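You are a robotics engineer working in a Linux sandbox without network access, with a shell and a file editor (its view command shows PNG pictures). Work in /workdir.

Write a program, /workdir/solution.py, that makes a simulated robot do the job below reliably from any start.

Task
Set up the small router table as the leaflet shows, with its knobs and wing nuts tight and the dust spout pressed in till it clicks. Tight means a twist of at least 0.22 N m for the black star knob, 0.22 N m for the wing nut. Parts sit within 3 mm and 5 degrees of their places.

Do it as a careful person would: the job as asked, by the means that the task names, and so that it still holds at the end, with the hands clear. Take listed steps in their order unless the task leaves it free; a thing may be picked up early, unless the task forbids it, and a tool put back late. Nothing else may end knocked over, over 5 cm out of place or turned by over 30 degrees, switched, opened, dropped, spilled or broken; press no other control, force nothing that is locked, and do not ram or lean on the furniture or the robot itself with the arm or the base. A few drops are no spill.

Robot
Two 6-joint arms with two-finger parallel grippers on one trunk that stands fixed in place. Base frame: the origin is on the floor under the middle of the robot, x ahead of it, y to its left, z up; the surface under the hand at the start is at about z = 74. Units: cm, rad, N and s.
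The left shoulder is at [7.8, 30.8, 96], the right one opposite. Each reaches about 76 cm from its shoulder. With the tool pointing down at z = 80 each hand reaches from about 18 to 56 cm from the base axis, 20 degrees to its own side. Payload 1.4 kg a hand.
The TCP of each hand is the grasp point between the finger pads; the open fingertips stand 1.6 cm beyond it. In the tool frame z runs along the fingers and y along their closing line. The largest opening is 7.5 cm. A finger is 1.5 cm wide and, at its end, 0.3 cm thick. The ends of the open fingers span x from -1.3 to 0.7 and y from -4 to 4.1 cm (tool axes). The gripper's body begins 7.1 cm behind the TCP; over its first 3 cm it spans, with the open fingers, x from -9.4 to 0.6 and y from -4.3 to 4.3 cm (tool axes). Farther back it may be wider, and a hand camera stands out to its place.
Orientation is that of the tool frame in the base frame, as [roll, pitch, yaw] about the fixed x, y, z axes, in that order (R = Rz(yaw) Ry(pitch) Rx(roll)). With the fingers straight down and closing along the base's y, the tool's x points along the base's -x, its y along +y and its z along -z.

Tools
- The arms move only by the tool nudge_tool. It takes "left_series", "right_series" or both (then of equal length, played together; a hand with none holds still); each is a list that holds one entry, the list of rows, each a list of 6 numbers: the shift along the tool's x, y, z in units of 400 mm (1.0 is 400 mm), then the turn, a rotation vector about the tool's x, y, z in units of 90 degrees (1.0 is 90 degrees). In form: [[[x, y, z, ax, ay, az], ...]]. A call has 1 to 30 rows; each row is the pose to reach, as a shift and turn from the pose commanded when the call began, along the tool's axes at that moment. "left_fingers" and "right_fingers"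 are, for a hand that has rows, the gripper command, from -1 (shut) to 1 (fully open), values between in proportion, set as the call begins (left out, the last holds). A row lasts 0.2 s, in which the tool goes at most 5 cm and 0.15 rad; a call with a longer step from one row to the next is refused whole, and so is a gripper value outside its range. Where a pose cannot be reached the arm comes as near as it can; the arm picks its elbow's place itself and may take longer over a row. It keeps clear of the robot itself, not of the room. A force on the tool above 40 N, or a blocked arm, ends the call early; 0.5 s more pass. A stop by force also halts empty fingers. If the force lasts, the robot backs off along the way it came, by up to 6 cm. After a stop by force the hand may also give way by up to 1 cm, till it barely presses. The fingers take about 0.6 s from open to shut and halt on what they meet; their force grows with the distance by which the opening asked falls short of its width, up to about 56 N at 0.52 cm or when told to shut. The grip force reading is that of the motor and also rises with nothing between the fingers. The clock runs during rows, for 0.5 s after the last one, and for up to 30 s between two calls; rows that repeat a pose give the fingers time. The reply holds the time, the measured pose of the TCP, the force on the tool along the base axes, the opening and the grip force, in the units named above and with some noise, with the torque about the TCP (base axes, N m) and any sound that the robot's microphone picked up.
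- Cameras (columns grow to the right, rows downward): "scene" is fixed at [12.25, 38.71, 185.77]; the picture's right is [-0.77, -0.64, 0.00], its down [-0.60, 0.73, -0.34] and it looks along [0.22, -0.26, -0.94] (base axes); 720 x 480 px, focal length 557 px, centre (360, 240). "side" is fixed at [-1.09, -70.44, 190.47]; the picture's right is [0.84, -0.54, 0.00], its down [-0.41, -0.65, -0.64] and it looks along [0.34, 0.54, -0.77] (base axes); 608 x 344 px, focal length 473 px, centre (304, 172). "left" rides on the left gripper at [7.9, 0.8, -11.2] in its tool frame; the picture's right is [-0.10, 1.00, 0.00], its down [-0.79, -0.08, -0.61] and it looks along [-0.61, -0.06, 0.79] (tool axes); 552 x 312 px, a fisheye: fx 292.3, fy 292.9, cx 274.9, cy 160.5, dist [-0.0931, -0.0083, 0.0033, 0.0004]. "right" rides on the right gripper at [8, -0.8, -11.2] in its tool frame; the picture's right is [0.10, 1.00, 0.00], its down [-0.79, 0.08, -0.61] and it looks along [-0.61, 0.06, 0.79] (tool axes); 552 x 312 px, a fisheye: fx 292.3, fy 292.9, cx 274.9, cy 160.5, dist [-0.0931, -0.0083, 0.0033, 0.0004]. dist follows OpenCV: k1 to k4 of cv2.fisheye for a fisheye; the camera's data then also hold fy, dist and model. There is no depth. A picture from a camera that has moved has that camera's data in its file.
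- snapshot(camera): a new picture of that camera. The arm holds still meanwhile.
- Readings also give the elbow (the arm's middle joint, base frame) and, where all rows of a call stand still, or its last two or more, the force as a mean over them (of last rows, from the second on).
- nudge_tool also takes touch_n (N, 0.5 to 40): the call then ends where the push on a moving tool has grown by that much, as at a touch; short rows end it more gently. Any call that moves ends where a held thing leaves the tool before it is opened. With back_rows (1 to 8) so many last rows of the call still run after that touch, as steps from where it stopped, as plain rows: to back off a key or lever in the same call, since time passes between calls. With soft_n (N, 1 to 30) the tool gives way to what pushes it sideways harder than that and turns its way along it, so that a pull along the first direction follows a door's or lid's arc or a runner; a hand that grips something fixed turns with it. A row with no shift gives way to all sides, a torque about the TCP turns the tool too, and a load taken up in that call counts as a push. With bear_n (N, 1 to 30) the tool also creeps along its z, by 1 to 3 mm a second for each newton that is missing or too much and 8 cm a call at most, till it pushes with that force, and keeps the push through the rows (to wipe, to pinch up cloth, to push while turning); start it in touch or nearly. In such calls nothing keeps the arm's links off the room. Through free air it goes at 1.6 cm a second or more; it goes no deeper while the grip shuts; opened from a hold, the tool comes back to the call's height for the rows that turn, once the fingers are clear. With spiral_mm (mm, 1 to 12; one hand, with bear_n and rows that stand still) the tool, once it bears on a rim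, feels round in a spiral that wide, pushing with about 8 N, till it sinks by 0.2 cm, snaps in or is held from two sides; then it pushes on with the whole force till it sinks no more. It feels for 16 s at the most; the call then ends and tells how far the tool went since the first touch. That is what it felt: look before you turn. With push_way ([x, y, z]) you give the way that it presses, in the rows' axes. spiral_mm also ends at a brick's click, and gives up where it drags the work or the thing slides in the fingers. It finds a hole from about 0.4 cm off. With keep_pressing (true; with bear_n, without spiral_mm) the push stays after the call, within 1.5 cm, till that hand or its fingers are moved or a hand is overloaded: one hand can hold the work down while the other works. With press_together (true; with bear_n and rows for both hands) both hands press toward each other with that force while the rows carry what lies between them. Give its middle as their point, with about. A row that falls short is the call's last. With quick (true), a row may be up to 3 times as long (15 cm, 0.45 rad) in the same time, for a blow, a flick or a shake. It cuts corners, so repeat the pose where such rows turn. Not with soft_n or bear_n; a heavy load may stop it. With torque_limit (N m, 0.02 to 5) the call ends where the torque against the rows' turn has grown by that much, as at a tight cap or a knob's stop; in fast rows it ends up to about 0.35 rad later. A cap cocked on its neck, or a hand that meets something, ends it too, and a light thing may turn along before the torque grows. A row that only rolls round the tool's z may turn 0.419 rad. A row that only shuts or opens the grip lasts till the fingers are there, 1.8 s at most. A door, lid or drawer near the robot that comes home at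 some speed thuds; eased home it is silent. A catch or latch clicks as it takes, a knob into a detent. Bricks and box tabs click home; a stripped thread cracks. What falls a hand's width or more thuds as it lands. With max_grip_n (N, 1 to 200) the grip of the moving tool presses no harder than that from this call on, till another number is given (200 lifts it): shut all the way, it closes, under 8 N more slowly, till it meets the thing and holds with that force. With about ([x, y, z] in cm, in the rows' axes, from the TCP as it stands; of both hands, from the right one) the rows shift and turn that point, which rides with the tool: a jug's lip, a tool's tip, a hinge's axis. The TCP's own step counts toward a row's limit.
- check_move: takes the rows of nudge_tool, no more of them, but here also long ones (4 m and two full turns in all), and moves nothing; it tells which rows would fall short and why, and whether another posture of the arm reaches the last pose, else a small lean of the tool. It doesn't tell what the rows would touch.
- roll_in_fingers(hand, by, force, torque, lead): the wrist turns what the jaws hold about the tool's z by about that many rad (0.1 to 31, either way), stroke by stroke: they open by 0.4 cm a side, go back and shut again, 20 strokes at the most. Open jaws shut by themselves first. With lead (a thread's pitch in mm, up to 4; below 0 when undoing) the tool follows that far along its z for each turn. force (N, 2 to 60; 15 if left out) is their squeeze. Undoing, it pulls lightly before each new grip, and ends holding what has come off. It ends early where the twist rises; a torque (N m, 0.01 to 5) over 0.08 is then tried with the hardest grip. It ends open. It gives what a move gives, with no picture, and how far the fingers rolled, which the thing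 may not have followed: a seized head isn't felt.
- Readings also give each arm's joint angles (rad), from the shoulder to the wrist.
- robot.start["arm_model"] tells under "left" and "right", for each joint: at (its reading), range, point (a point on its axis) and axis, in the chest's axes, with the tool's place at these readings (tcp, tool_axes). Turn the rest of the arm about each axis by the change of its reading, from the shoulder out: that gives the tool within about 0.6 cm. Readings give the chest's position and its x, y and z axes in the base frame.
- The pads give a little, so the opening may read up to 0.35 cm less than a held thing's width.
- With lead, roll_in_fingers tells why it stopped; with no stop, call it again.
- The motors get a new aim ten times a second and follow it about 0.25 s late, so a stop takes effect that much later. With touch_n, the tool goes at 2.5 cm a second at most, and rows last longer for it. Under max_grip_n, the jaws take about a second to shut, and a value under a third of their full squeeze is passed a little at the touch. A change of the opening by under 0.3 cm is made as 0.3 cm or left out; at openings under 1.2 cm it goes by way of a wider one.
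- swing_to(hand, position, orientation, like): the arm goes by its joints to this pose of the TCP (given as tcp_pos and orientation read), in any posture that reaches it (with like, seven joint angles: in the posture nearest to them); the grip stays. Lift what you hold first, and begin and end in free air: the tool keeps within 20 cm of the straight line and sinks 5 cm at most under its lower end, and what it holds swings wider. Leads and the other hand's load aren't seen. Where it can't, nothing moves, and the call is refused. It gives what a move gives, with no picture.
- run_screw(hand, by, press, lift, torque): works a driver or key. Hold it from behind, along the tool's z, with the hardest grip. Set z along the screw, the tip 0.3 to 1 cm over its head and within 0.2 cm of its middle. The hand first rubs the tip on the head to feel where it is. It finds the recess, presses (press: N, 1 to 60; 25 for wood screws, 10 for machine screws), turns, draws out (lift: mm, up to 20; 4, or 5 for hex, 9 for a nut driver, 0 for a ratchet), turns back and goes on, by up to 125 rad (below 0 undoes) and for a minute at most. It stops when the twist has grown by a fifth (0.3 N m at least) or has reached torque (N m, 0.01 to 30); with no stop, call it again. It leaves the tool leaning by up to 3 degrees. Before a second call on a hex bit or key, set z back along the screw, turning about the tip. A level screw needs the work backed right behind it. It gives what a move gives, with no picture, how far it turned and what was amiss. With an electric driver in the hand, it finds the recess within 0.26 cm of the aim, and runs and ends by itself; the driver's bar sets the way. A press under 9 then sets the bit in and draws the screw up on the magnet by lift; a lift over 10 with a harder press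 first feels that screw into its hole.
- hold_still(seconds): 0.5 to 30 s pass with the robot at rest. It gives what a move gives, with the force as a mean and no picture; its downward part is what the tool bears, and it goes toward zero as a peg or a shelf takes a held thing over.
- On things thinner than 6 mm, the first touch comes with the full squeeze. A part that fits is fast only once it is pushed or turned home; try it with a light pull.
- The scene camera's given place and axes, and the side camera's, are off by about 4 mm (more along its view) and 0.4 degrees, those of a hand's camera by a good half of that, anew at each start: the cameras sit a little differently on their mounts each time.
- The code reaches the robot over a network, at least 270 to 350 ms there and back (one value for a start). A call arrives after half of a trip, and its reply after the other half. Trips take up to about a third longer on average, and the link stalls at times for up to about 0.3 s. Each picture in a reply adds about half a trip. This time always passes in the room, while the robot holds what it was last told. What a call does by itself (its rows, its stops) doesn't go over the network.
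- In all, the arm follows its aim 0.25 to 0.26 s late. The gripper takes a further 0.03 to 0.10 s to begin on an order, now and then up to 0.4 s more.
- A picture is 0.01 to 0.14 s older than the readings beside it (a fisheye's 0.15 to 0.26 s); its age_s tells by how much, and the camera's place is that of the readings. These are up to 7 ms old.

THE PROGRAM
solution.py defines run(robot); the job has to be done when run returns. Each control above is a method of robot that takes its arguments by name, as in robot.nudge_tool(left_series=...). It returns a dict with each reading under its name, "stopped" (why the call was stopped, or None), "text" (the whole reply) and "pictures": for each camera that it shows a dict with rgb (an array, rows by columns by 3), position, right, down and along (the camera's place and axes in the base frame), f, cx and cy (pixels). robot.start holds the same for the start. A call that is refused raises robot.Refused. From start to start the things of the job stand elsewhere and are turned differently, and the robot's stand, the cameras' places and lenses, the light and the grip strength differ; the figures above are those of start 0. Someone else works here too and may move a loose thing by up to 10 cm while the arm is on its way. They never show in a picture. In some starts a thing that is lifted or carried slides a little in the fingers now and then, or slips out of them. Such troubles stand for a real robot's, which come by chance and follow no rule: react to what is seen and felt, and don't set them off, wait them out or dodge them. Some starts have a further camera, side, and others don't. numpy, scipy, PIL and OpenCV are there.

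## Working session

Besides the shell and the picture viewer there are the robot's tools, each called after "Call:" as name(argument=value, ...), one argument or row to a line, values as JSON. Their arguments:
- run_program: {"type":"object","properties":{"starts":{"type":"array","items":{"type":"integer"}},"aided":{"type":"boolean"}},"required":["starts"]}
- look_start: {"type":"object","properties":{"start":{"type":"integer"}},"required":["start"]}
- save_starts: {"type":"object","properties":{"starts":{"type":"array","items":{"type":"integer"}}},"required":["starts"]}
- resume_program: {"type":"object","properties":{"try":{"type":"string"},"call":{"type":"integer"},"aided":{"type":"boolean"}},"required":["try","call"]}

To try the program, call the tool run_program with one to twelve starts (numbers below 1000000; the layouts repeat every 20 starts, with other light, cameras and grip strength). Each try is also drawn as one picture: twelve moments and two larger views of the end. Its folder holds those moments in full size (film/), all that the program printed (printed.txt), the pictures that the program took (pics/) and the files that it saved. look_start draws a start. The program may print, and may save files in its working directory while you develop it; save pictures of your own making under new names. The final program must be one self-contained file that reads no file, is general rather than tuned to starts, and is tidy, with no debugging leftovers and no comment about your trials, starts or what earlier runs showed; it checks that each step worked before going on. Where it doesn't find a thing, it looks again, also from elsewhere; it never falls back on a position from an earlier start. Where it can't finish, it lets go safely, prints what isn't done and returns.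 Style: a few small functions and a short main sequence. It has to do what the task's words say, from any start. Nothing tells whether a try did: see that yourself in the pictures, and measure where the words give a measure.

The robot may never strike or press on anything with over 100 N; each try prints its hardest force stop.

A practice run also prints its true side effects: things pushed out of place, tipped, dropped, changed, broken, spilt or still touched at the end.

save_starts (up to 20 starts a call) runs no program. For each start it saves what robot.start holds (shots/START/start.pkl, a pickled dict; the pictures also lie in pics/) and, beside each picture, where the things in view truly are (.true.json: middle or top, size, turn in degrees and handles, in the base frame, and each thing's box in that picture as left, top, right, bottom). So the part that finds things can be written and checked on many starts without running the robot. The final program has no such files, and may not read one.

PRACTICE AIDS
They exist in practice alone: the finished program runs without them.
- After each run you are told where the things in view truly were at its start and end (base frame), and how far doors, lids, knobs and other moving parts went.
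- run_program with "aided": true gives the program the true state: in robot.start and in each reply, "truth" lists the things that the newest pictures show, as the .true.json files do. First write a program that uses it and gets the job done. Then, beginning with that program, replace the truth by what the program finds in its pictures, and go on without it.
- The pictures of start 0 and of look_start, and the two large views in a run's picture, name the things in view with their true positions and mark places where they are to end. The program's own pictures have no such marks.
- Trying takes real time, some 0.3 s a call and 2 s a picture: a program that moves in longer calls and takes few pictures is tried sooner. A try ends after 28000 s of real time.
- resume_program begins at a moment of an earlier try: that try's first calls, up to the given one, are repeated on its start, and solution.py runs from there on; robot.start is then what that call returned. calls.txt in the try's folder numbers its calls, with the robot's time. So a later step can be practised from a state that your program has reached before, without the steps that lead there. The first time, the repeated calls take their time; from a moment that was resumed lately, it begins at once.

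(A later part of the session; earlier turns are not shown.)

```bash
cd /workdir && ls -la && wc -l src/*
```

```text
total 13376
drwxr-xr-x 10 agent agent    4096 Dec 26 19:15 .
drwxr-xr-x 22 root  root     4096 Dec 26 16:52 ..
drwx------  3 agent agent    4096 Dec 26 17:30 .config
-rw-r--r--  1 agent agent    3900 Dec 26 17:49 ba.py
-rw-r--r--  1 agent agent    4126 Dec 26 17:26 body.py
-rw-r--r--  1 agent agent     893 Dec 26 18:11 build.py
-rw-r--r--  1 agent agent    1175 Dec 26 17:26 cam.py
-rw-r--r--  1 agent agent  131319 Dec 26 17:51 cams6.pkl
-rw-r--r--  1 agent agent 8940202 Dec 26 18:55 colours.pkl
-rw-r--r--  1 agent agent    2951 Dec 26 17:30 dev_arm.py
-rw-r--r--  1 agent agent    4761 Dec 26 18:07 dev_head.py
-rw-r--r--  1 agent agent    1820 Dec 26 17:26 devlib.py
-rw-r--r--  1 agent agent    9253 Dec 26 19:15 dry.pkl
-rw-r--r--  1 agent agent    2313 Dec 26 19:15 dry.py
-rw-r--r--  1 agent agent     746 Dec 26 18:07 e1.py
-rw-r--r--  1 agent agent     892 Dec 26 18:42 e2.py
-rw-r--r--  1 agent agent    1513 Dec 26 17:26 kin.py
-rw-r--r--  1 agent agent    1765 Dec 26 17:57 lib.py
-rw-r--r--  1 agent agent    1828 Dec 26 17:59 main.py
-rw-r--r--  1 agent agent    3183 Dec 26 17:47 models_dev.py
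drwxr-xr-x  2 agent agent    4096 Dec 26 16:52 pics
-rw-r--r--  1 agent agent    1473 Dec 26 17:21 plot.py
drwxr-xr-x 35 agent agent    4096 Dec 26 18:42 runs
drwxr-xr-x 22 agent agent    4096 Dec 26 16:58 shots
-rw-r--r--  1 agent agent   94512 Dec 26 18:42 solution.py
drwxr-xr-x  2 agent agent    4096 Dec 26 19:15 src
drwxr-xr-x  2 agent agent    4096 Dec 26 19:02 src_old
drwxr-xr-x  3 agent agent    4096 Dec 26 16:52 start0
-rw-r--r--  1 agent agent    1844 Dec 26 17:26 t1.py
-rw-r--r--  1 agent agent     747 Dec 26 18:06 t10.py
-rw-r--r--  1 agent agent     953 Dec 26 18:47 t11.py
-rw-r--r--  1 agent agent     865 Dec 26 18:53 t12.py
-rw-r--r--  1 agent agent    1563 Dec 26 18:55 t13.py
-rw-r--r--  1 agent agent     897 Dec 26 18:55 t14.py
-rw-r--r--  1 agent agent     932 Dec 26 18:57 t15.py
-rw-r--r--  1 agent agent     352 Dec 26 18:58 t16.py
-rw-r--r--  1 agent agent     643 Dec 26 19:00 t17.py
-rw-r--r--  1 agent agent    1913 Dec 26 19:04 t18.py
-rw-r--r--  1 agent agent    1865 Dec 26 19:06 t19.py
-rw-r--r--  1 agent agent    1529 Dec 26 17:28 t2.py
-rw-r--r--  1 agent agent    1592 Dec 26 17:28 t3.py
-rw-r--r--  1 agent agent     407 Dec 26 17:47 t4.py
-rw-r--r--  1 agent agent    1335 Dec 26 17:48 t5.py
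-rw-r--r--  1 agent agent    2372 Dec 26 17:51 t6.py
-rw-r--r--  1 agent agent    1740 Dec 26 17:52 t7.py
-rw-r--r--  1 agent agent    1381 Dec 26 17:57 t8.py
-rw-r--r--  1 agent agent     562 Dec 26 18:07 t9.py
-rw-r--r--  1 agent agent   30950 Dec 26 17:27 tablefits.pkl
-rw-r--r--  1 agent agent   61393 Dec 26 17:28 tablefits2.pkl
-rw-r--r--  1 agent agent     956 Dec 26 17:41 v1.py
-rw-r--r--  1 agent agent     680 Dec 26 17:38 v2.py
-rw-r--r--  1 agent agent     474 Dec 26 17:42 v3.py
-rw-r--r--  1 agent agent     909 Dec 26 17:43 v4.py
-rw-r--r--  1 agent agent     462 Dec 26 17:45 v5.py
drwxr-xr-x  2 agent agent    4096 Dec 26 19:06 view
-rw-r--r--  1 agent agent 4196638 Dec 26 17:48 views6.pkl
   78 src/a_geo.py
  136 src/b_body.py
  110 src/c_cam.py
   49 src/d_kin.py
  126 src/e_arm.py
   88 src/f_kinds.py
   73 src/g_find.py
  168 src/h_plan.py
  162 src/i_see.py
  219 src/j_hand.py
  185 src/k_job.py
 1394 total
```

```bash
cd /workdir && cat src/a_geo.py src/b_body.py src/c_cam.py
```

```text
"""Sets up the small router table. Units are cm, rad and N; a pose is a 4 x 4 matrix."""
from collections import Counter
from contextlib import suppress

import cv2
import numpy as np
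from numpy import pi
from numpy.linalg import inv, norm
from scipy.optimize import least_squares
from scipy.spatial import ConvexHull
from scipy.spatial.transform import Rotation

BENCH, TOP = 74.0, 82.2  # heights of the bench and of the router table's top
X, Y, Z = np.eye(3)


# ---------------------------------------------------------------- poses

def shift(x=0, y=0, z=0):
    T = np.tile(np.eye(4), np.broadcast(x, y, z).shape + (1, 1))
    T[..., 0, 3], T[..., 1, 3], T[..., 2, 3] = x, y, z
    return T


def turn(axis, angle=1.0):
    v = np.asarray(angle, float)[..., None] * axis
    T = np.tile(np.eye(4), v.shape[:-1] + (1, 1))
    T[..., :3, :3] = Rotation.from_rotvec(v.reshape(-1, 3)).as_matrix().reshape(v.shape + (3,))
    return T


def pose(position, rotation):
    T = shift(*position)
    T[:3, :3] = rotation.as_matrix()
    return T


def at(T, points):
    return np.asarray(points, float) @ T[..., :3, :3].swapaxes(-1, -2) + (T[..., None, :3, 3] if T.ndim > 2 else T[:3, 3])


def moved(T, step):
    """T shifted by step[:3] and turned about its own origin by step[3:]."""
    return shift(*(T[:3, 3] + step[:3])) @ turn(step[3:]) @ shift(*-T[:3, 3]) @ T


def between(A, B):
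    return np.r_[B[:3, 3] - A[:3, 3], Rotation.from_matrix(B[:3, :3] @ A[:3, :3].T).as_rotvec()]


def level(T, like):
    """T with the height and the slant of another pose."""
    R = T[:3, :3] @ like[:3, :3].T
    U = turn(Z, np.arctan2(R[1, 0] - R[0, 1], R[0, 0] + R[1, 1])) @ like
    U[:2, 3] = T[:2, 3]
    return U


def unit(v):
    return v / (norm(v, axis=-1, keepdims=True) + 1e-12)


def ring(r, x=0, y=0, n=20):
    a = np.arange(n) * 2 * pi / n
    return np.c_[x + r * np.cos(a), y + r * np.sin(a)]


def oblong(x0, x1, y0, y1):
    return np.array([[x0, y0], [x1, y0], [x1, y1], [x0, y1]], float)


def inside(outline, points):
    """How far the points lie within a convex outline on the bench."""
    sides = ConvexHull(outline).equations
    return -(points[..., :2] @ sides[:, :2].T + sides[:, 2]).max(-1)


DOWN = turn(Y, pi)


# ---------------------------------------------------------------- shapes

class Body:
    """A shape: its edges (place, tangent, the normals of both faces, rounded or not), the patches that bear
    its colour, and its convex solids, by their planes and by their corners."""

    def __init__(self, step):
        self.step, self.edges, self.patches, self.solids, self.corners = step, np.zeros((0, 13)), [], [], []

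    def edge(self, a, b, n1, n2, T, rounded=False):
        n = max(1, round(norm(b - a) / self.step))
        places = at(T, a + (b - a) * ((np.arange(n) + .5) / n)[:, None])
        rest = np.r_[(np.array([unit(b - a), n1, n2]) @ T[:3, :3].T).ravel(), rounded]
        self.edges = np.vstack([self.edges, np.c_[places, np.tile(rest, (n, 1))]])

    def solid(self, points):
        self.solids.append(np.unique(ConvexHull(points).equations.round(5), axis=0))
        self.corners.append(np.array(points, float))
        return self

    def prism(self, outline, z0, z1, T=np.eye(4)):
        A = np.c_[outline, np.zeros(len(outline))]
        B = np.roll(A, -1, 0)
        normals = unit(np.cross(B - A, Z))
        for a, b, n, before in zip(A, B, normals, np.roll(normals, 1, 0)):
            self.edge(a + Z * z1, b + Z * z1, Z, n, T)
            self.edge(a + Z * z0, b + Z * z0, -Z, n, T)
            self.edge(a + Z * z0, a + Z * z1, n, before, T, n @ before > .8)
        self.patches.append(at(T, np.vstack([A + Z * z0, A + Z * z1])))
        return self.solid(self.patches[-1])

    def mark(self, outline, z, T=np.eye(4)):
        A = np.c_[outline, np.full(len(outline), z)]
        for a, b in zip(A, np.roll(A, -1, 0)):
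            self.edge(a, b, Z, Z, T)
        self.patches.append(at(T, A))
        return self

    def joined(self, other, T):
        """This shape together with another one at pose T."""
        both, E = Body(self.step), other.edges
        turned = (E[:, 3:12].reshape(-1, 3) @ T[:3, :3].T).reshape(-1, 9)
        both.edges = np.vstack([self.edges, np.c_[at(T, E[:, :3]), turned, E[:, 12]]])
        both.patches, both.solids = self.patches, self.solids + [planes @ inv(T) for planes in other.solids]
        both.corners = self.corners + [at(T, corners) for corners in other.corners]
        return both

    def on_bench(self, T):
        """The pose T, raised or lowered onto the bench."""
        return shift(z=BENCH - self.floor(T)) @ T

    def floor(self, T):
        return at(T, np.vstack(self.corners))[..., 2].min(-1)

    def middle(self, T):
        points = np.vstack(self.patches)
        return T[..., :3, :3] @ (points.min(0) + points.max(0)) / 2 + T[..., :3, 3]

    def gaps(self, points, radii):
        """How far these balls are from the shape, up to 4 cm."""
        gaps = np.full(len(points), 4.)
        for planes, corners in zip(self.solids, self.corners):
            near = np.flatnonzero(norm(points - corners.mean(0), axis=1) < norm(np.ptp(corners, axis=0)) / 2 + radii + 4)
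            gaps[near] = np.minimum(gaps[near], (points[near] @ planes[:, :3].T + planes[:, 3]).max(1) - radii[near])
        return gaps

    def hides(self, eye, points, slack):
        """Which points lie in or behind the shape, shrunk by slack, as seen from eye."""
        hidden = np.zeros(len(points), bool)
        for planes in self.solids:
            rate = (points - eye) @ planes[:, :3].T + 1e-9
            t = -(planes[:, :3] @ eye + planes[:, 3] + slack) / rate
            hidden |= np.where(rate < 0, t, 0).max(1) < np.where(rate > 0, t, 1).min(1).clip(None, 1)
        return hidden


def table_shape():
    body = Body(.5).mark(oblong(-16, 16, -11, 11), 0).mark(ring(2.57, 0, .4, 40), 0).mark(ring(1.25, 0, .4), 0)
    body.solid([(x, y, z) for x in (-16, 16) for y in (-11, 11) for z in (-8.2, 0)])
    for side in (-1, 1):
        body.mark(ring(.38, -12.5, -3.2 + 1.4 * side, 12), 0)
        body.prism(ring(.4, 11 * side, 7.15, 12), 0, 2.6).prism(ring(.27, 3.5 * side, -7.68, 12), 0, 3)
    return body


def fence_shape():
    body = Body(.5).prism(oblong(-15, 15, -3.3, 4.7), 0, 1.2).prism(oblong(-15, 15, -4.7, -3.3), 0, 4.8)
    body.prism(oblong(-3, 3, -3.3, 2.7), 1.2, 3.6).mark(ring(1.48, 0, -.1), 3.6)
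    for side in (-1, 1):
        body.mark(ring(.4, 11 * side, 1.9, 12), 1.2).mark(ring(.28, 2.5 * side, -4, 12), 4.8)
    return body


def board_shape(outline, y):
    return Body(.4).prism(np.array(outline), 0, 1.2).mark(ring(.34, -3.5, y, 12), 1.2).mark(ring(.34, 3.5, y, 12), 1.2)


def knob_shape():
    body = Body(.3).prism(ring(1, n=36) * (1.92 - .18 * np.cos(np.arange(36) * pi / 3))[:, None], 1.3, 2.3)
    body.solids[0][:, 3] += .2  # the hull would hide the hollows between the lobes
    return body.prism(ring(.95), 0, 1.3)


def nut_shape():
    wing = np.array([[.6, .2], [1.25, .53], [1.8, 1.4], [1.8, 1.9], [1.33, 2.17], [.6, 1]])
    body = Body(.2).prism(ring(.62, n=12), 0, .95)
    return body.prism(wing, -.08, .08, turn(X, pi / 2)).prism(wing, -.08, .08, turn(Z, pi) @ turn(X, pi / 2))


def guard_shape():
    shield = np.vstack([[[3.5, .6], [-3.5, .6]], ring(1.3, -2.2, -.7, 16)[8:13], np.roll(ring(1.3, 2.2, -.7, 16), -1, 0)[11:]])
    body = Body(.3).prism(oblong(-3.5, 3.5, .6, 2), 1.2, 3.6).prism(shield, 1.25, 1.5)
    return body.prism(ring(.24, -2.5, 1.3, 12), 0, 1.2).prism(ring(.24, 2.5, 1.3, 12), 0, 1.2)


def block_shape():
    body = Body(.3).prism(oblong(-1.4, 1.4, -2.4, 2.4), 1.2, 3.6)
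    return body.prism(ring(.32, 0, -1.4, 12), 0, 1.2).prism(ring(.32, 0, 1.4, 12), 0, 1.2)


def leaflet_shape():
    body = Body(1).mark(oblong(-21, 21, 0, 30.6), 0, shift(0, -9.6, 9) @ turn(X, pi / 3))
    return body.solid([(x, y, z) for x in (-22.3, 22.3) for y, z in ((-9.6, 0), (10, 0), (5.7, 35.5), (-9.6, 9))])


SHAPES = dict(
    leaflet=leaflet_shape(), trunk=Body(9).prism(oblong(-20, 14, -48, 48), 60, 92),
    stud=Body(.5).prism(ring(.3), 0, 1.3), stores=Body(9).prism(oblong(10, 90, 0, 30), 0, 14),
    rack=Body(.5).prism(oblong(-8.4, 8.4, -3.4, 3.4), 0, 1.2),
    table=table_shape(), fence=fence_shape(), knob=knob_shape(), nut=nut_shape(), guard=guard_shape(), block=block_shape(),
    riser=board_shape(oblong(-5.5, 5.5, -1.8, 1.8), 0),
    featherboard=board_shape([[-5.5, -2.8], [5.5, -2.8], [5.5, .4], [4.2, 2.8], [-5.2, 2.8], [-4, .4], [-5.5, .4]], -1.2),
    washer=Body(.3).prism(ring(1.19), 0, .8).mark(ring(.43, n=12), .8),
    spout=Body(.3).prism(ring(1.45), 0, 1.2).prism(ring(2), 1.2, 1.6).prism(ring(1.7), 1.6, 5.2))


# ---------------------------------------------------------------- pictures

class View:
    """A picture, its lens and the camera's pose T (right, down, along)."""

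    def __init__(self, picture):
        axes = np.array([picture['right'], picture['down'], picture['along']]).T
        self.T = pose(picture['position'], Rotation.from_matrix(axes))
        self.f = np.array([picture['f'], picture.get('fy', picture['f'])])
        self.c, self.k = np.array([picture['cx'], picture['cy']]), picture.get('dist')
        self.rgb = cv2.GaussianBlur(picture['rgb'].astype('f4'), (0, 0), .7)
        v, u = np.indices(self.rgb.shape[:2])
        self.free = (np.hypot(u - self.c[0], v - self.c[1]) < .92 * self.f[0]) | (self.k is None)

    def bend(self, a):
        return a * np.polyval([*self.k[::-1], 1], a * a)

    def pixel(self, points):
        v = (points - self.T[:3, 3]) @ self.T[:3, :3]
        r = norm(v[..., :2], axis=-1, keepdims=True) + 1e-9
        a = np.arctan2(r, v[..., 2:]).clip(0, 1.5)
        return v[..., :2] / r * (np.tan(a) if self.k is None else self.bend(a)) * self.f + self.c

    def shows(self, points):
        return sample(self.free.astype('u1'), self.pixel(points), cv2.INTER_NEAREST) > 0

    def blank(self, body, T, margin=1):
        """Leaves a body's picture out of the view."""
        mask = np.zeros(self.free.shape, 'u1')
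        for corners in body.corners:
            outline = at(T, np.linspace(corners[:, None], corners, 5).reshape(-1, 3))
            outline = outline[(outline - self.T[:3, 3]) @ self.T[:3, 2] > 1]
            if len(outline):
                cv2.fillConvexPoly(mask, cv2.convexHull(self.pixel(outline).astype('i4')), 1)
        self.free = self.free & (cv2.dilate(mask, np.ones((2 * margin + 1,) * 2)) == 0)

    def edges(self, body, T, others):
        """The body's edges that can be seen here, past the other (body, pose) pairs."""
        eye, E = at(inv(T), self.T[:3, 3]), body.edges
        sight = unit(eye - E[:, :3])
        low, high = np.sort([(E[:, 6:9] * sight).sum(1), (E[:, 9:12] * sight).sum(1)], 0)
        E = E[np.where(E[:, 12], (low < 0) & (high > 0), (high > .12) & ((low < 0) | (low > .12)))]
        E = E[self.shows(at(T, E[:, :3])) & ~body.hides(eye, E[:, :3], .04)]
        for other, U in others:
            E = E[~other.hides(at(inv(U), self.T[:3, 3]), at(inv(U) @ T, E[:, :3]), -.12)]
        return E

    def across(self, E, T):
        """The edges' places, their pixels and the directions across them in the picture."""
        points = at(T, E[:, :3])
        uv = self.pixel(points)
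        along = self.pixel(points + .01 * E[:, 3:6] @ T[:3, :3].T) - uv
        return points, uv, unit(along[:, ::-1] * [1, -1])


def sample(image, uv, how=cv2.INTER_LINEAR):
    flat = uv.reshape(-1, 2).astype('f4')
    padded = np.resize(flat, (len(flat) // 999 + 1, 999, 2))
    out = cv2.remap(image, padded, None, how).reshape(-1, *image.shape[2:])
    return out[:len(flat)].reshape(uv.shape[:-1] + image.shape[2:])


def edge_offsets(view, uv, across, reach):
    """How many pixels across each predicted edge the nearest real one lies, and how clear that is."""
    t = np.arange(-round(5 * reach) - 3, round(5 * reach) + 4) / 2
    line = sample(view.rgb, uv[:, None] + t[:, None] * across[:, None])
    slope = norm(line[:, 2:] - line[:, :-2], axis=2)
    a, b, c, t = slope[:, :-2], slope[:, 1:-1], slope[:, 2:], t[2:-2]
    peak = np.arange(len(uv)), (np.sqrt(b) * (b >= a) * (b > c) * np.exp(-.5 * (t / reach) ** 2)).argmax(1)
    a, b, c = a[peak], b[peak], c[peak]
    fraction = ((a - c) / np.minimum(a - 2 * b + c, -1e-6)).clip(-1, 1) / 4
    return t[peak[1]] + fraction, (b / 12 - .35).clip(0, 1) * (b >= a) * (b > c)


def refine(view, body, T, trust, others=(), prior=None, reaches=(4, 3, 2, 1.5, 1, 1)):
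    """Fits the body's edges to the picture. Gives the pose, the share of edges met and the fit's information."""
    prior = T if prior is None else prior
    for reach in reaches:
        E = view.edges(body, T, others)
        if len(E) < 8:
            return T, 0, trust
        points, uv, across = view.across(E, T)
        offset, clear = edge_offsets(view, uv, across, reach)
        A = np.stack([((view.pixel(points + .01 * e) - uv) * across).sum(1) / .01 for e in (X, Y, Z)], 1)
        A, step = np.c_[A, np.cross(points - T[:3, 3], A)], np.zeros(6)
        for _ in range(4):
            weighted = A.T * clear / (1 + (2 * (offset - A @ step) / reach) ** 2) ** 2
            step = np.linalg.solve(weighted @ A + trust, weighted @ offset - trust @ between(prior, T))
        T = moved(T, step)
    return T, (clear * (abs(offset - A @ step) < .8)).mean(), weighted @ A + trust


def within(*spread):
    """The information of a pose that is known to within these shifts and turns."""
    return np.diag(1 / np.square(spread))


def jiggle(view, body, T, spread, others=()):
    """The pose near T whose edges meet most contrast; the turns are about the camera."""
    soft, rng, eye = cv2.GaussianBlur(view.rgb, (0, 0), 2), np.random.default_rng(0), view.T[:3, 3]
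    E = view.edges(body, T, others)
    across = view.across(E, T)[2]
    for scale in (1, .5, .25):
        steps = rng.normal(size=(800, 6)) * spread * scale * (np.arange(800) > 0)[:, None]
        poses = shift(*(eye + steps[:, :3]).T) @ turn(steps[:, 3:]) @ shift(*-eye) @ T
        uv = view.pixel(at(poses, E[:, :3]))
        T = poses[np.minimum(norm(sample(soft, uv + 2 * across) - sample(soft, uv - 2 * across), axis=2), 80).sum(1).argmax()]
    return T
```

```bash
cd /workdir && cat src/d_kin.py src/e_arm.py src/f_kinds.py src/g_find.py
```

```text
# ---------------------------------------------------------------- the arms

UPPER, FORE, KINK, WRIST = 26.4, 25.22, .2404, 7.39
TOOL = shift(4.4, 0, 16.63)
LOW, HIGH = np.array([-2.5, -1.5, .25, -1.53, -1.53, -2.05]), np.array([2.5, 2.05, 3.05, 1.53, 1.53, 2.05])
PLAY = np.array([1.5, 1.5, .7, 2, 2.2, 1.2]) / 1000


def links(q):
    """The frames of the shoulder, the elbow, the wrist and the hand, from the arm's foot."""
    q = np.moveaxis(q, -1, 0)
    shoulder = turn(Z, q[0]) @ shift(2, 0, 0) @ turn(Y, q[1])
    elbow = shoulder @ shift(z=UPPER) @ turn(Y, q[2] - KINK)
    wrist = elbow @ shift(z=FORE) @ turn(Y, q[3] + KINK)
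    return shoulder, elbow, wrist, wrist @ shift(z=WRIST) @ turn(X, q[4]) @ turn(Z, q[5]) @ TOOL


def joints(T):
    """The joint angles that put the hand at T; beyond its reach the elbow's angle falls below KINK."""
    x, y, z = np.moveaxis((T @ inv(TOOL))[..., :3, 3], -1, 0)
    R = np.moveaxis(turn(Z, -np.arctan2(y, x)) @ T, (-2, -1), (0, 1))
    pitch = np.arctan2(R[0, 2], R[2, 2]) % (2 * pi)
    r, z = np.hypot(x, y) - 2 - WRIST * np.sin(pitch), z - WRIST * np.cos(pitch)
    cos = (r * r + z * z - UPPER ** 2 - FORE ** 2) / (2 * UPPER * FORE)
    bend = np.arccos(cos.clip(-1, 1))
    shoulder = np.arctan2(r, z) - np.arctan2(FORE * np.sin(bend), UPPER + FORE * np.cos(bend))
    elbow = bend + KINK - (cos - 1).clip(0)
    return np.stack([np.arctan2(y, x), shoulder, elbow, pitch - shoulder - elbow,
                     -np.arcsin(R[1, 2].clip(-1, 1)), np.arctan2(R[1, 0], R[1, 1])], -1)


def gripper(width):
    """The fingers at this opening and the gripper's body, in the hand's frame."""
    sections = [(1.6, -1.2, .3), (-1, -2.3, .7), (-5, -6, 2.3), (-7.1, -9.4, 2.3)]  # z, back edge, thickness
    body = Body(1).solid([(x, y, z) for x in (-9.4, .9) for y in (-4.3, 4.3) for z in (-7.1, -10)])
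    for side in (-1, 1):
        for pair in zip(sections, sections[1:]):
            body.solid([(x, side * (width / 2 + y), z) for z, back, thick in pair for x in (back, .75) for y in (0, thick)])
    return body


def gripper_balls(width):
    """Balls (x, y, z, radius) that fill the fingers, the gripper's body, its camera and the wrist."""
    rows = [(1.45, -1.2, .15), (.6, -1.6, .22), (-.7, -2.2, .35), (-2.2, -3.5, .6), (-4, -5.4, .95), (-6, -8.6, 1.15)]
    fingers = [(x, side * (width / 2 + r), z, r) for z, back, r in rows for x in np.linspace(back + r, .7 - r, 3) for side in (-1, 1)]
    body = [(x, y, -9, 2.2) for x in (-7.8, -4.4, -1) for y in (-2.7, 0, 2.7)]
    return np.array(fingers + body + [(-4.4, 0, -13, 4.2), (-4.4, 0, -19, 4.2), (3.5, 0, -14, 2), (8, 0, -11.5, 1.7)])


class Trouble(Exception):
    """Something that keeps a step from being done as planned."""


class Arm:
    """An arm and what is known of its errors: six joint offsets, the foot's shift and tilt, the camera's mount."""
    STIFFNESS = np.array([80, 80, 80, 10, 10, 10]) * 100  # N cm per rad

    def __init__(self, robot, name):
        self.robot, self.name, start = robot, name, robot.start
        self.foot = shift(*np.add(start['chest position'], [*start['arm_model'][name]['point'][0][:2], 0]))
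        self.error = np.r_[.005, .01, .005, np.zeros(7), -.012, np.zeros(7)]
        self.known = within(.012, .01, .015, .05, .035, .04, 1.5, .8, .35, .004, .007, .001, *[.25] * 3, *[.004] * 3)
        self.read(start)
        self.mount = inv(self.foot @ links(self.q)[3]) @ View(start['pictures'][name]).T
        self.aim, self.load, self.held = self.q, np.zeros(6), None

    def read(self, reply):
        T = pose(reply[self.name + '_tcp_pos'], Rotation.from_euler('xyz', reply[self.name + '_orientation']))
        self.q, self.width, self.reply = joints(inv(self.foot) @ T), reply[self.name + '_width'], reply

    def angles(self):
        return self.q - PLAY * np.tanh((self.aim - self.q) / .004)

    def base(self):
        return moved(self.foot, self.error[6:12])

    def hand(self):
        """Where the hand truly is."""
        return self.base() @ links(self.angles() + self.error[:6])[3]

    def camera(self):
        return self.hand() @ moved(self.mount, self.error[12:])

    def solve(self, T):
        return joints(inv(self.base()) @ T) - self.error[:6]

    def distance(self, points):
        return norm(points[..., :2] - self.base()[:2, 3], axis=-1)

    def look(self):
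        """A picture from the hand's camera, with its true pose and with the gripper masked out."""
        view = View(self.robot.snapshot(camera=self.name)['pictures'][self.name])
        view.T, view.free[-70:, 150:-130] = self.camera(), False
        view.blank(gripper(self.width), self.hand(), 3)
        return view

    def learn(self, view, seen, trust, T, doubt):
        """Updates the errors from a thing that the view puts at seen, and that is at T within doubt."""
        weight = np.linalg.cholesky(inv(inv(trust) / 4 + inv(within(*np.hypot(doubt, [.08] * 3 + [.003] * 3))))).T
        before, prior, sight = self.error, np.linalg.cholesky(self.known).T, inv(view.T) @ seen

        def misses(error):
            self.error = error
            return np.r_[prior @ (error - before), weight @ between(T, self.camera() @ sight)]
        fit = least_squares(misses, before, x_scale=np.diag(self.known) ** -.5)
        log('learn', self.name, round(fit.cost, 1), between(T, seen) * [10, 10, 10, 1e3, 1e3, 1e3])  #dev
        self.error, self.known = (fit.x, fit.jac.T @ fit.jac) if fit.cost < 20 else (before, self.known)
        view.T = self.camera()
        return view.T @ sight

    def settle(self):
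        """Makes the measured pose the commanded one."""
        T, self.aim = self.foot @ links(self.q)[3], self.q
        with suppress(self.robot.Refused):
            self.read(self.robot.swing_to(hand=self.name, position=T[:3, 3].tolist(),
                                          orientation=Rotation.from_matrix(T[:3, :3]).as_euler('xyz').tolist()))

    def send(self, aims, opening=None, **options):
        """Commands these joint angles, a row each."""
        aims = np.vstack([self.aim, np.clip(aims, LOW, HIGH)])
        hands = links(aims)[3]
        counts = [int(max(norm(d[:3]) / 4.4, norm(d[3:]) / .13, abs(change).max() / .13)) + 1
                  for d, change in zip(map(between, hands, hands[1:]), np.diff(aims, axis=0))]
        aims = np.vstack([np.linspace(a, b, n + 1)[1:] for a, b, n in zip(aims, aims[1:], counts)])
        if opening is not None:
            options[self.name + '_fingers'] = min(opening / 3.75 - 1, 1)
        for part in np.array_split(aims, (len(aims) + 29) // 30):
            rows = [(between(np.eye(4), T) / np.repeat([40, pi / 2], 3)).tolist() for T in inv(links(self.aim)[3]) @ links(part)[3]]
            try:
                self.read(self.robot.nudge_tool(**{self.name + '_series': [rows]}, **options))
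            except self.robot.Refused as refusal:
                raise Trouble(str(refusal))
            self.aim, reply = part[-1], self.reply
            record(self)  #dev
            if reply['stopped'] or any('out of reach' in key for key in reply):
                log('STOP', {k: v for k, v in reply.items() if k != 'text' and isinstance(v, str)}, rd(self))  #dev
                self.settle()
                raise Trouble(f'the {self.name} arm was stopped')

    def jacobian(self, q):
        hands = links(q + np.vstack([np.zeros(6), 1e-5 * np.eye(6)]))[3]
        return np.array([between(hands[0], T) for T in hands[1:]]).T / 1e-5

    def follow(self, path, push=0, rest=1, **options):
        """Takes the joints along a path, leading them by their friction and by their give under a load."""
        last, way, aims = self.angles(), np.zeros(6), []
        for q in path:
            moving = abs(q - last) > .001
            way, last = np.where(moving, np.sign(q - last), way), np.where(moving, q, last)
            out = links(q)[2][:2, 3] @ [np.cos(q[0]), np.sin(q[0])] - 24
            up, down = np.array([[6, 17 + .5 * out, 15, 24, 16, 16], [6, 22 + .8 * out, 21, 23, 16, 16]]) / 1000 + PLAY
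            give = (self.load + push) @ self.jacobian(q) / self.STIFFNESS
            aims.append(q + (up - down) / 2 + way * (up + down) / 2 + give)
        self.send(aims + aims[-1:] * rest, **options)
        log('   follow', self.name, len(path), 'miss', between(self.base() @ links(path[-1] + self.error[:6])[3], self.hand()) * [10, 10, 10, 1e3, 1e3, 1e3])  #dev

    def line(self, T, speed=3, **options):
        """Moves the hand straight to T, at about so many cm a row."""
        start = self.hand()
        step = between(start, T)
        shares = eased(max(norm(step[:3]), 30 * norm(step[3:])) / speed)
        self.follow(self.solve(np.array([moved(start, step * share) for share in shares])), **options)

    def grip(self, opening):
        try:
            self.send([self.aim] * 2, opening)
        except Trouble:  # the arm sprang back as the fingers let go
            self.send([self.aim] * 2, opening)


def eased(rows):
    t = np.linspace(0, 1, int(1.5 * rows) + 3)[1:]
    return t * t * (3 - 2 * t)


# ---------------------------------------------------------------- the things of the job

class Kind:
    """A kind of thing: its colour, its turns that change nothing, the ways it can lie (the usual ones first),
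    where to grip it, how far it slides home, and how far the tool may lean for that."""

    def __init__(self, colour, symmetry, rests=((X, 0),), usual=1, grips=(), travel=0, lean=.8, weight=0):
        self.colour, self.spins = np.array(colour), turn(Z, np.arange(symmetry) * 2 * pi / symmetry)
        self.rests, self.usual = [turn(*rest) for rest in rests], usual
        self.grips, self.travel, self.lean, self.weight = grips, travel, lean, weight

    def lying(self, rest, step):
        """The poses in which it lies in this way, turned in steps of this angle."""
        return turn(Z, np.arange(0, 6.28 / (len(self.spins) if abs(rest[2, 2]) > .999 else 1), step)) @ rest


# A colour is log(red / green), log(blue / green) and log(green), less the bench's, then how far each may stray.
# A grip is its middle (x, y, z), the direction in which the fingers close, its width and how poor it is.
WHITE, BLACK = (.23, .16, .8, .13, .15, .5), (.22, .18, -.6, .12, .15, .65)
KINDS = dict(
    table=Kind(WHITE, 1), leaflet=Kind((.25, .05, .7, .16, .25, .55), 1), rack=Kind((.45, -.1, .05, .18, .22, .4), 2),
    stud=Kind(WHITE, 24, grips=[(0, 0, .6, 0, .6, 0)]),
    fence=Kind((.29, -.1, .55, .13, .2, .65), 1, travel=2.6, weight=2.5,
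               grips=[(0, -.8, 2.5, 0, 6, 0), (0, -4, 4.45, pi / 2, 1.4, .6), *((x, -4, 3.3, pi / 2, 1.4, 1.5) for x in (-5, 5))]),
    washer=Kind(WHITE, 24, grips=[(0, 0, .4, 0, 2.4, 0)], travel=1.4),
    knob=Kind(BLACK, 6, [(X, 0), (X, pi), (X, 1)], grips=[(0, 0, 1.8, 0, 3.6, 0)], travel=.7, lean=.3),
    spout=Kind(BLACK, 24, [(Y, 0), (Y, 1.65), (Y, pi)], 2, [(0, 0, 3.2, pi / 2, 3.4, 0)], travel=1.2, lean=.2),
    riser=Kind((.46, -.15, .45, .16, .22, .45), 2, grips=[(0, 0, .6, pi / 2, 3.6, 0)], travel=3),
    featherboard=Kind((.42, -.9, .5, .25, .6, .6), 1, grips=[(0, 0, .6, pi / 2, 5.6, 0)], travel=1.8),
    nut=Kind((.23, .13, .1, .13, .2, 1.4), 2, [(X, 0), (X, pi / 2)], 2, [(0, 0, 1.6, 0, 3.6, 0)], travel=.7, lean=.3),
    guard=Kind((.8, -.65, 0, .28, .6, .7), 1, [(X, .37), (X, -pi / 2), (X, 2.46)], travel=1.2,
               grips=[(x, 1.3, 2.7, pi / 2, 1.4, abs(x) / 9) for x in (-2.2, 0, 2.2)]),
    block=Kind((1, .08, -.3, .45, .22, .7), 2, [(Y, pi / 2), (Y, .8), (Y, 0), (Y, pi), (X, pi / 2)], 3, travel=1.2,
               grips=[(0, 0, 2.5, 0, 2.8, 0), (0, 0, 2.5, pi / 2, 4.8, .1)]))

FENCE = shift(0, 5.25, 0)
STEPS = [('fence', FENCE), ('washer', shift(11, 7.15, 1.2)), ('washer', shift(-11, 7.15, 1.2)),
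         ('knob', shift(11, 7.15, 2)), ('knob', shift(-11, 7.15, 2)), ('spout', FENCE @ shift(0, -.1, 2.4)),
         ('riser', shift(0, -7.68, 0)), ('featherboard', shift(0, -6.48, 1.2)),
         ('nut', shift(3.5, -7.68, 2.4)), ('nut', shift(-3.5, -7.68, 2.4)),
         ('guard', FENCE @ shift(0, -5.3, 3.6)), ('block', shift(-12.5, -3.2, -1.2))]
THREADS = dict(knob=.125, nut=.08)  # their pitches
STUDS = np.array([(3.5, -7.68, 1.4), (-3.5, -7.68, 1.4), (11, 7.15, 1.3), (-11, 7.15, 1.3)])


class Thing:
    """Something on the bench or, with T in the hand's frame, in a hand. The score tells how clearly it was seen."""

    def __init__(self, name, T, score=1):
        self.name, self.T, self.score, self.body, self.kind = name, T, score, SHAPES[name], KINDS.get(name)

    def middle(self):
        return self.body.middle(self.T)

    def gaps(self, points, radii=0):
        flat = at(inv(self.T), points.reshape(-1, 3))
        return self.body.gaps(flat, np.broadcast_to(radii, points.shape[:-1]).ravel()).reshape(points.shape[:-1])


class Shop:
    """The arms, the steps still to do and all that is known to be about."""

    def __init__(self, robot):
        self.robot, self.arms, self.steps = robot, [Arm(robot, 'left'), Arm(robot, 'right')], list(STEPS)
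        self.things, self.table, self.bench, self.cameras = [Thing('trunk', np.eye(4))], None, None, {}

    def others(self, *these):
        return [thing for thing in self.things if thing not in these]

    def named(self, *names):
        return [thing for thing in self.things if thing.name in names]

    def loose(self):
        return self.named(*dict(STEPS))

    def lacking(self):
        wanted = Counter(['rack'] + [name for name, _ in self.steps])
        return list((wanted - Counter(thing.name for thing in self.things)).elements())

    def nearest(self, point):
        return min(self.arms, key=lambda arm: arm.distance(point))

    def cover(self, thing):
        """What may hide the thing in a picture."""
        held = [(arm.held.body, arm.hand() @ arm.held.T) for arm in self.arms if arm.held and arm.held is not thing]
        return held + [(other.body, other.T) for other in self.others(thing) if other.kind]


# ---------------------------------------------------------------- finding things

def tints(view):
    """Each pixel's colour against the bench's, and where the bench shows."""
    logs = np.log(view.rgb + 8) @ np.array([[1, 0, 0], [-1, -1, 1], [0, 1, 0]], 'f4')
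    green = view.free & (logs[..., 0] < -.08) & (logs[..., 1] < -.05)
    return logs - np.median(logs[green] if green.any() else 0, 0), green


def plane(low, high, z, cell):
    return np.dstack(np.meshgrid(*(np.arange(a, b, cell) for a, b in zip(low, high)), z))


def bench_outline(view):
    points = plane((10, -70), (90, 110), BENCH, .5)
    green = sample(tints(view)[1].astype('u1'), view.pixel(points), cv2.INTER_NEAREST)
    return cv2.convexHull(points[cv2.morphologyEx(green, cv2.MORPH_OPEN, np.ones((9, 9))) > 0][:, :2].astype('f4'))[:, 0]


def outline_match(window, eye, body, T, cell):
    """How well the body's outline, as seen from eye, fits a window on the plane through its middle. Gives score and pose."""
    middle, mask = body.middle(T), np.zeros((52, 52), 'u1')
    for patch in body.patches:
        rays = at(T, patch) - eye
        points = eye + rays * (middle[2] - eye[2]) / rays[:, 2:] - middle
        cv2.fillConvexPoly(mask, cv2.convexHull(((points[:, :2] / cell + 26) * 8).clip(-9e3, 9e3).astype('i4')), 1, cv2.LINE_8, 3)
    rim = cv2.dilate(mask, np.ones((7, 7))) - mask
    (fill, seen), (spill, around) = ([cv2.matchTemplate(layer, m.astype('f4'), cv2.TM_CCORR) / (m.sum() + 1) for layer in window]
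                                     for m in (mask, rim))
    scores = fill / np.maximum(seen, .75) * (1 - spill / np.maximum(around, .75) - .5 * (.75 - around).clip(0))
    _, score, _, corner = cv2.minMaxLoc(scores)
    return score, shift(*(np.array(corner) - len(scores) // 2) * cell) @ T


def candidates(view, name, area):
    """Things of this kind that the view may show in an area of the bench: found by colour and outline, fitted by their edges."""
    body, kind, eye, found = SHAPES[name], KINDS[name], view.T[:3, 3], []
    like = view.free / (1 + (((tints(view)[0] - kind.colour[:3]) / kind.colour[3:]) ** 2).sum(-1) ** 3)
    rests, cell = [body.on_bench(kind.lying(rest, pi / 18)) for rest in kind.rests], norm(np.ptp(np.vstack(body.patches), axis=0)) / 36
    points = plane(area.min(0) - 39 * cell - 2, area.max(0) + 39 * cell + 2, body.middle(rests[0][0])[2], cell)
    layers = [sample(layer.astype('f4'), pixels) for pixels in [view.pixel(points)] for layer in (like, view.free)]
    soft = cv2.GaussianBlur(layers[0], (0, 0), 7)
    peaks = np.argwhere((soft == cv2.dilate(soft, np.ones((15, 15)))) & (soft > .1))
    for row, column in peaks[inside(area, points[tuple(peaks.T)]) > -1.5]:
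        window, ray, fits = [layer[row - 38:row + 38, column - 38:column + 38] for layer in layers], points[row, column] - eye, []
        for rest, poses in enumerate(rests):
            middles = body.middle(poses)
            poses = shift(*(eye + ray * (middles[:, 2:] - eye[2]) / ray[2] - middles).T) @ poses
            for score, T in sorted((outline_match(window, eye, body, T, cell) for T in poses), key=lambda match: -match[0])[:6]:
                if score > .25:
                    T, share, _ = refine(view, body, T, within(.5, .5, .15, .02, .02, .1), reaches=(3, 2, 1.5, 1))
                    fits.append(Thing(name, T, score * (.3 + .7 * share) * (1 if rest < kind.usual else .75)))
                    fits[-1].dev = score, share  #dev
        found += sorted(fits, key=lambda fit: -fit.score)[:1]
    return found


def covers(view, thing, other):
    eye = view.T[:3, 3]
    return thing.body.hides(at(inv(thing.T), eye), at(inv(thing.T), [eye + 2 * (other.middle() - eye)]), 0)[0]


def find(view, names, area):
    """The things of these names (one name for each) that the view shows."""
    found, names = [], list(names)
    for thing in sorted((c for name in set(names) for c in candidates(view, name, area)), key=lambda c: -c.score):
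        rivals = [other for other in found if other.name != 'rack' or thing.score < .4]
        if thing.score > .25 and thing.name in names and not any(covers(view, thing, o) or covers(view, o, thing) for o in rivals):
            names.remove(thing.name)
            found.append(thing)
    return found
```

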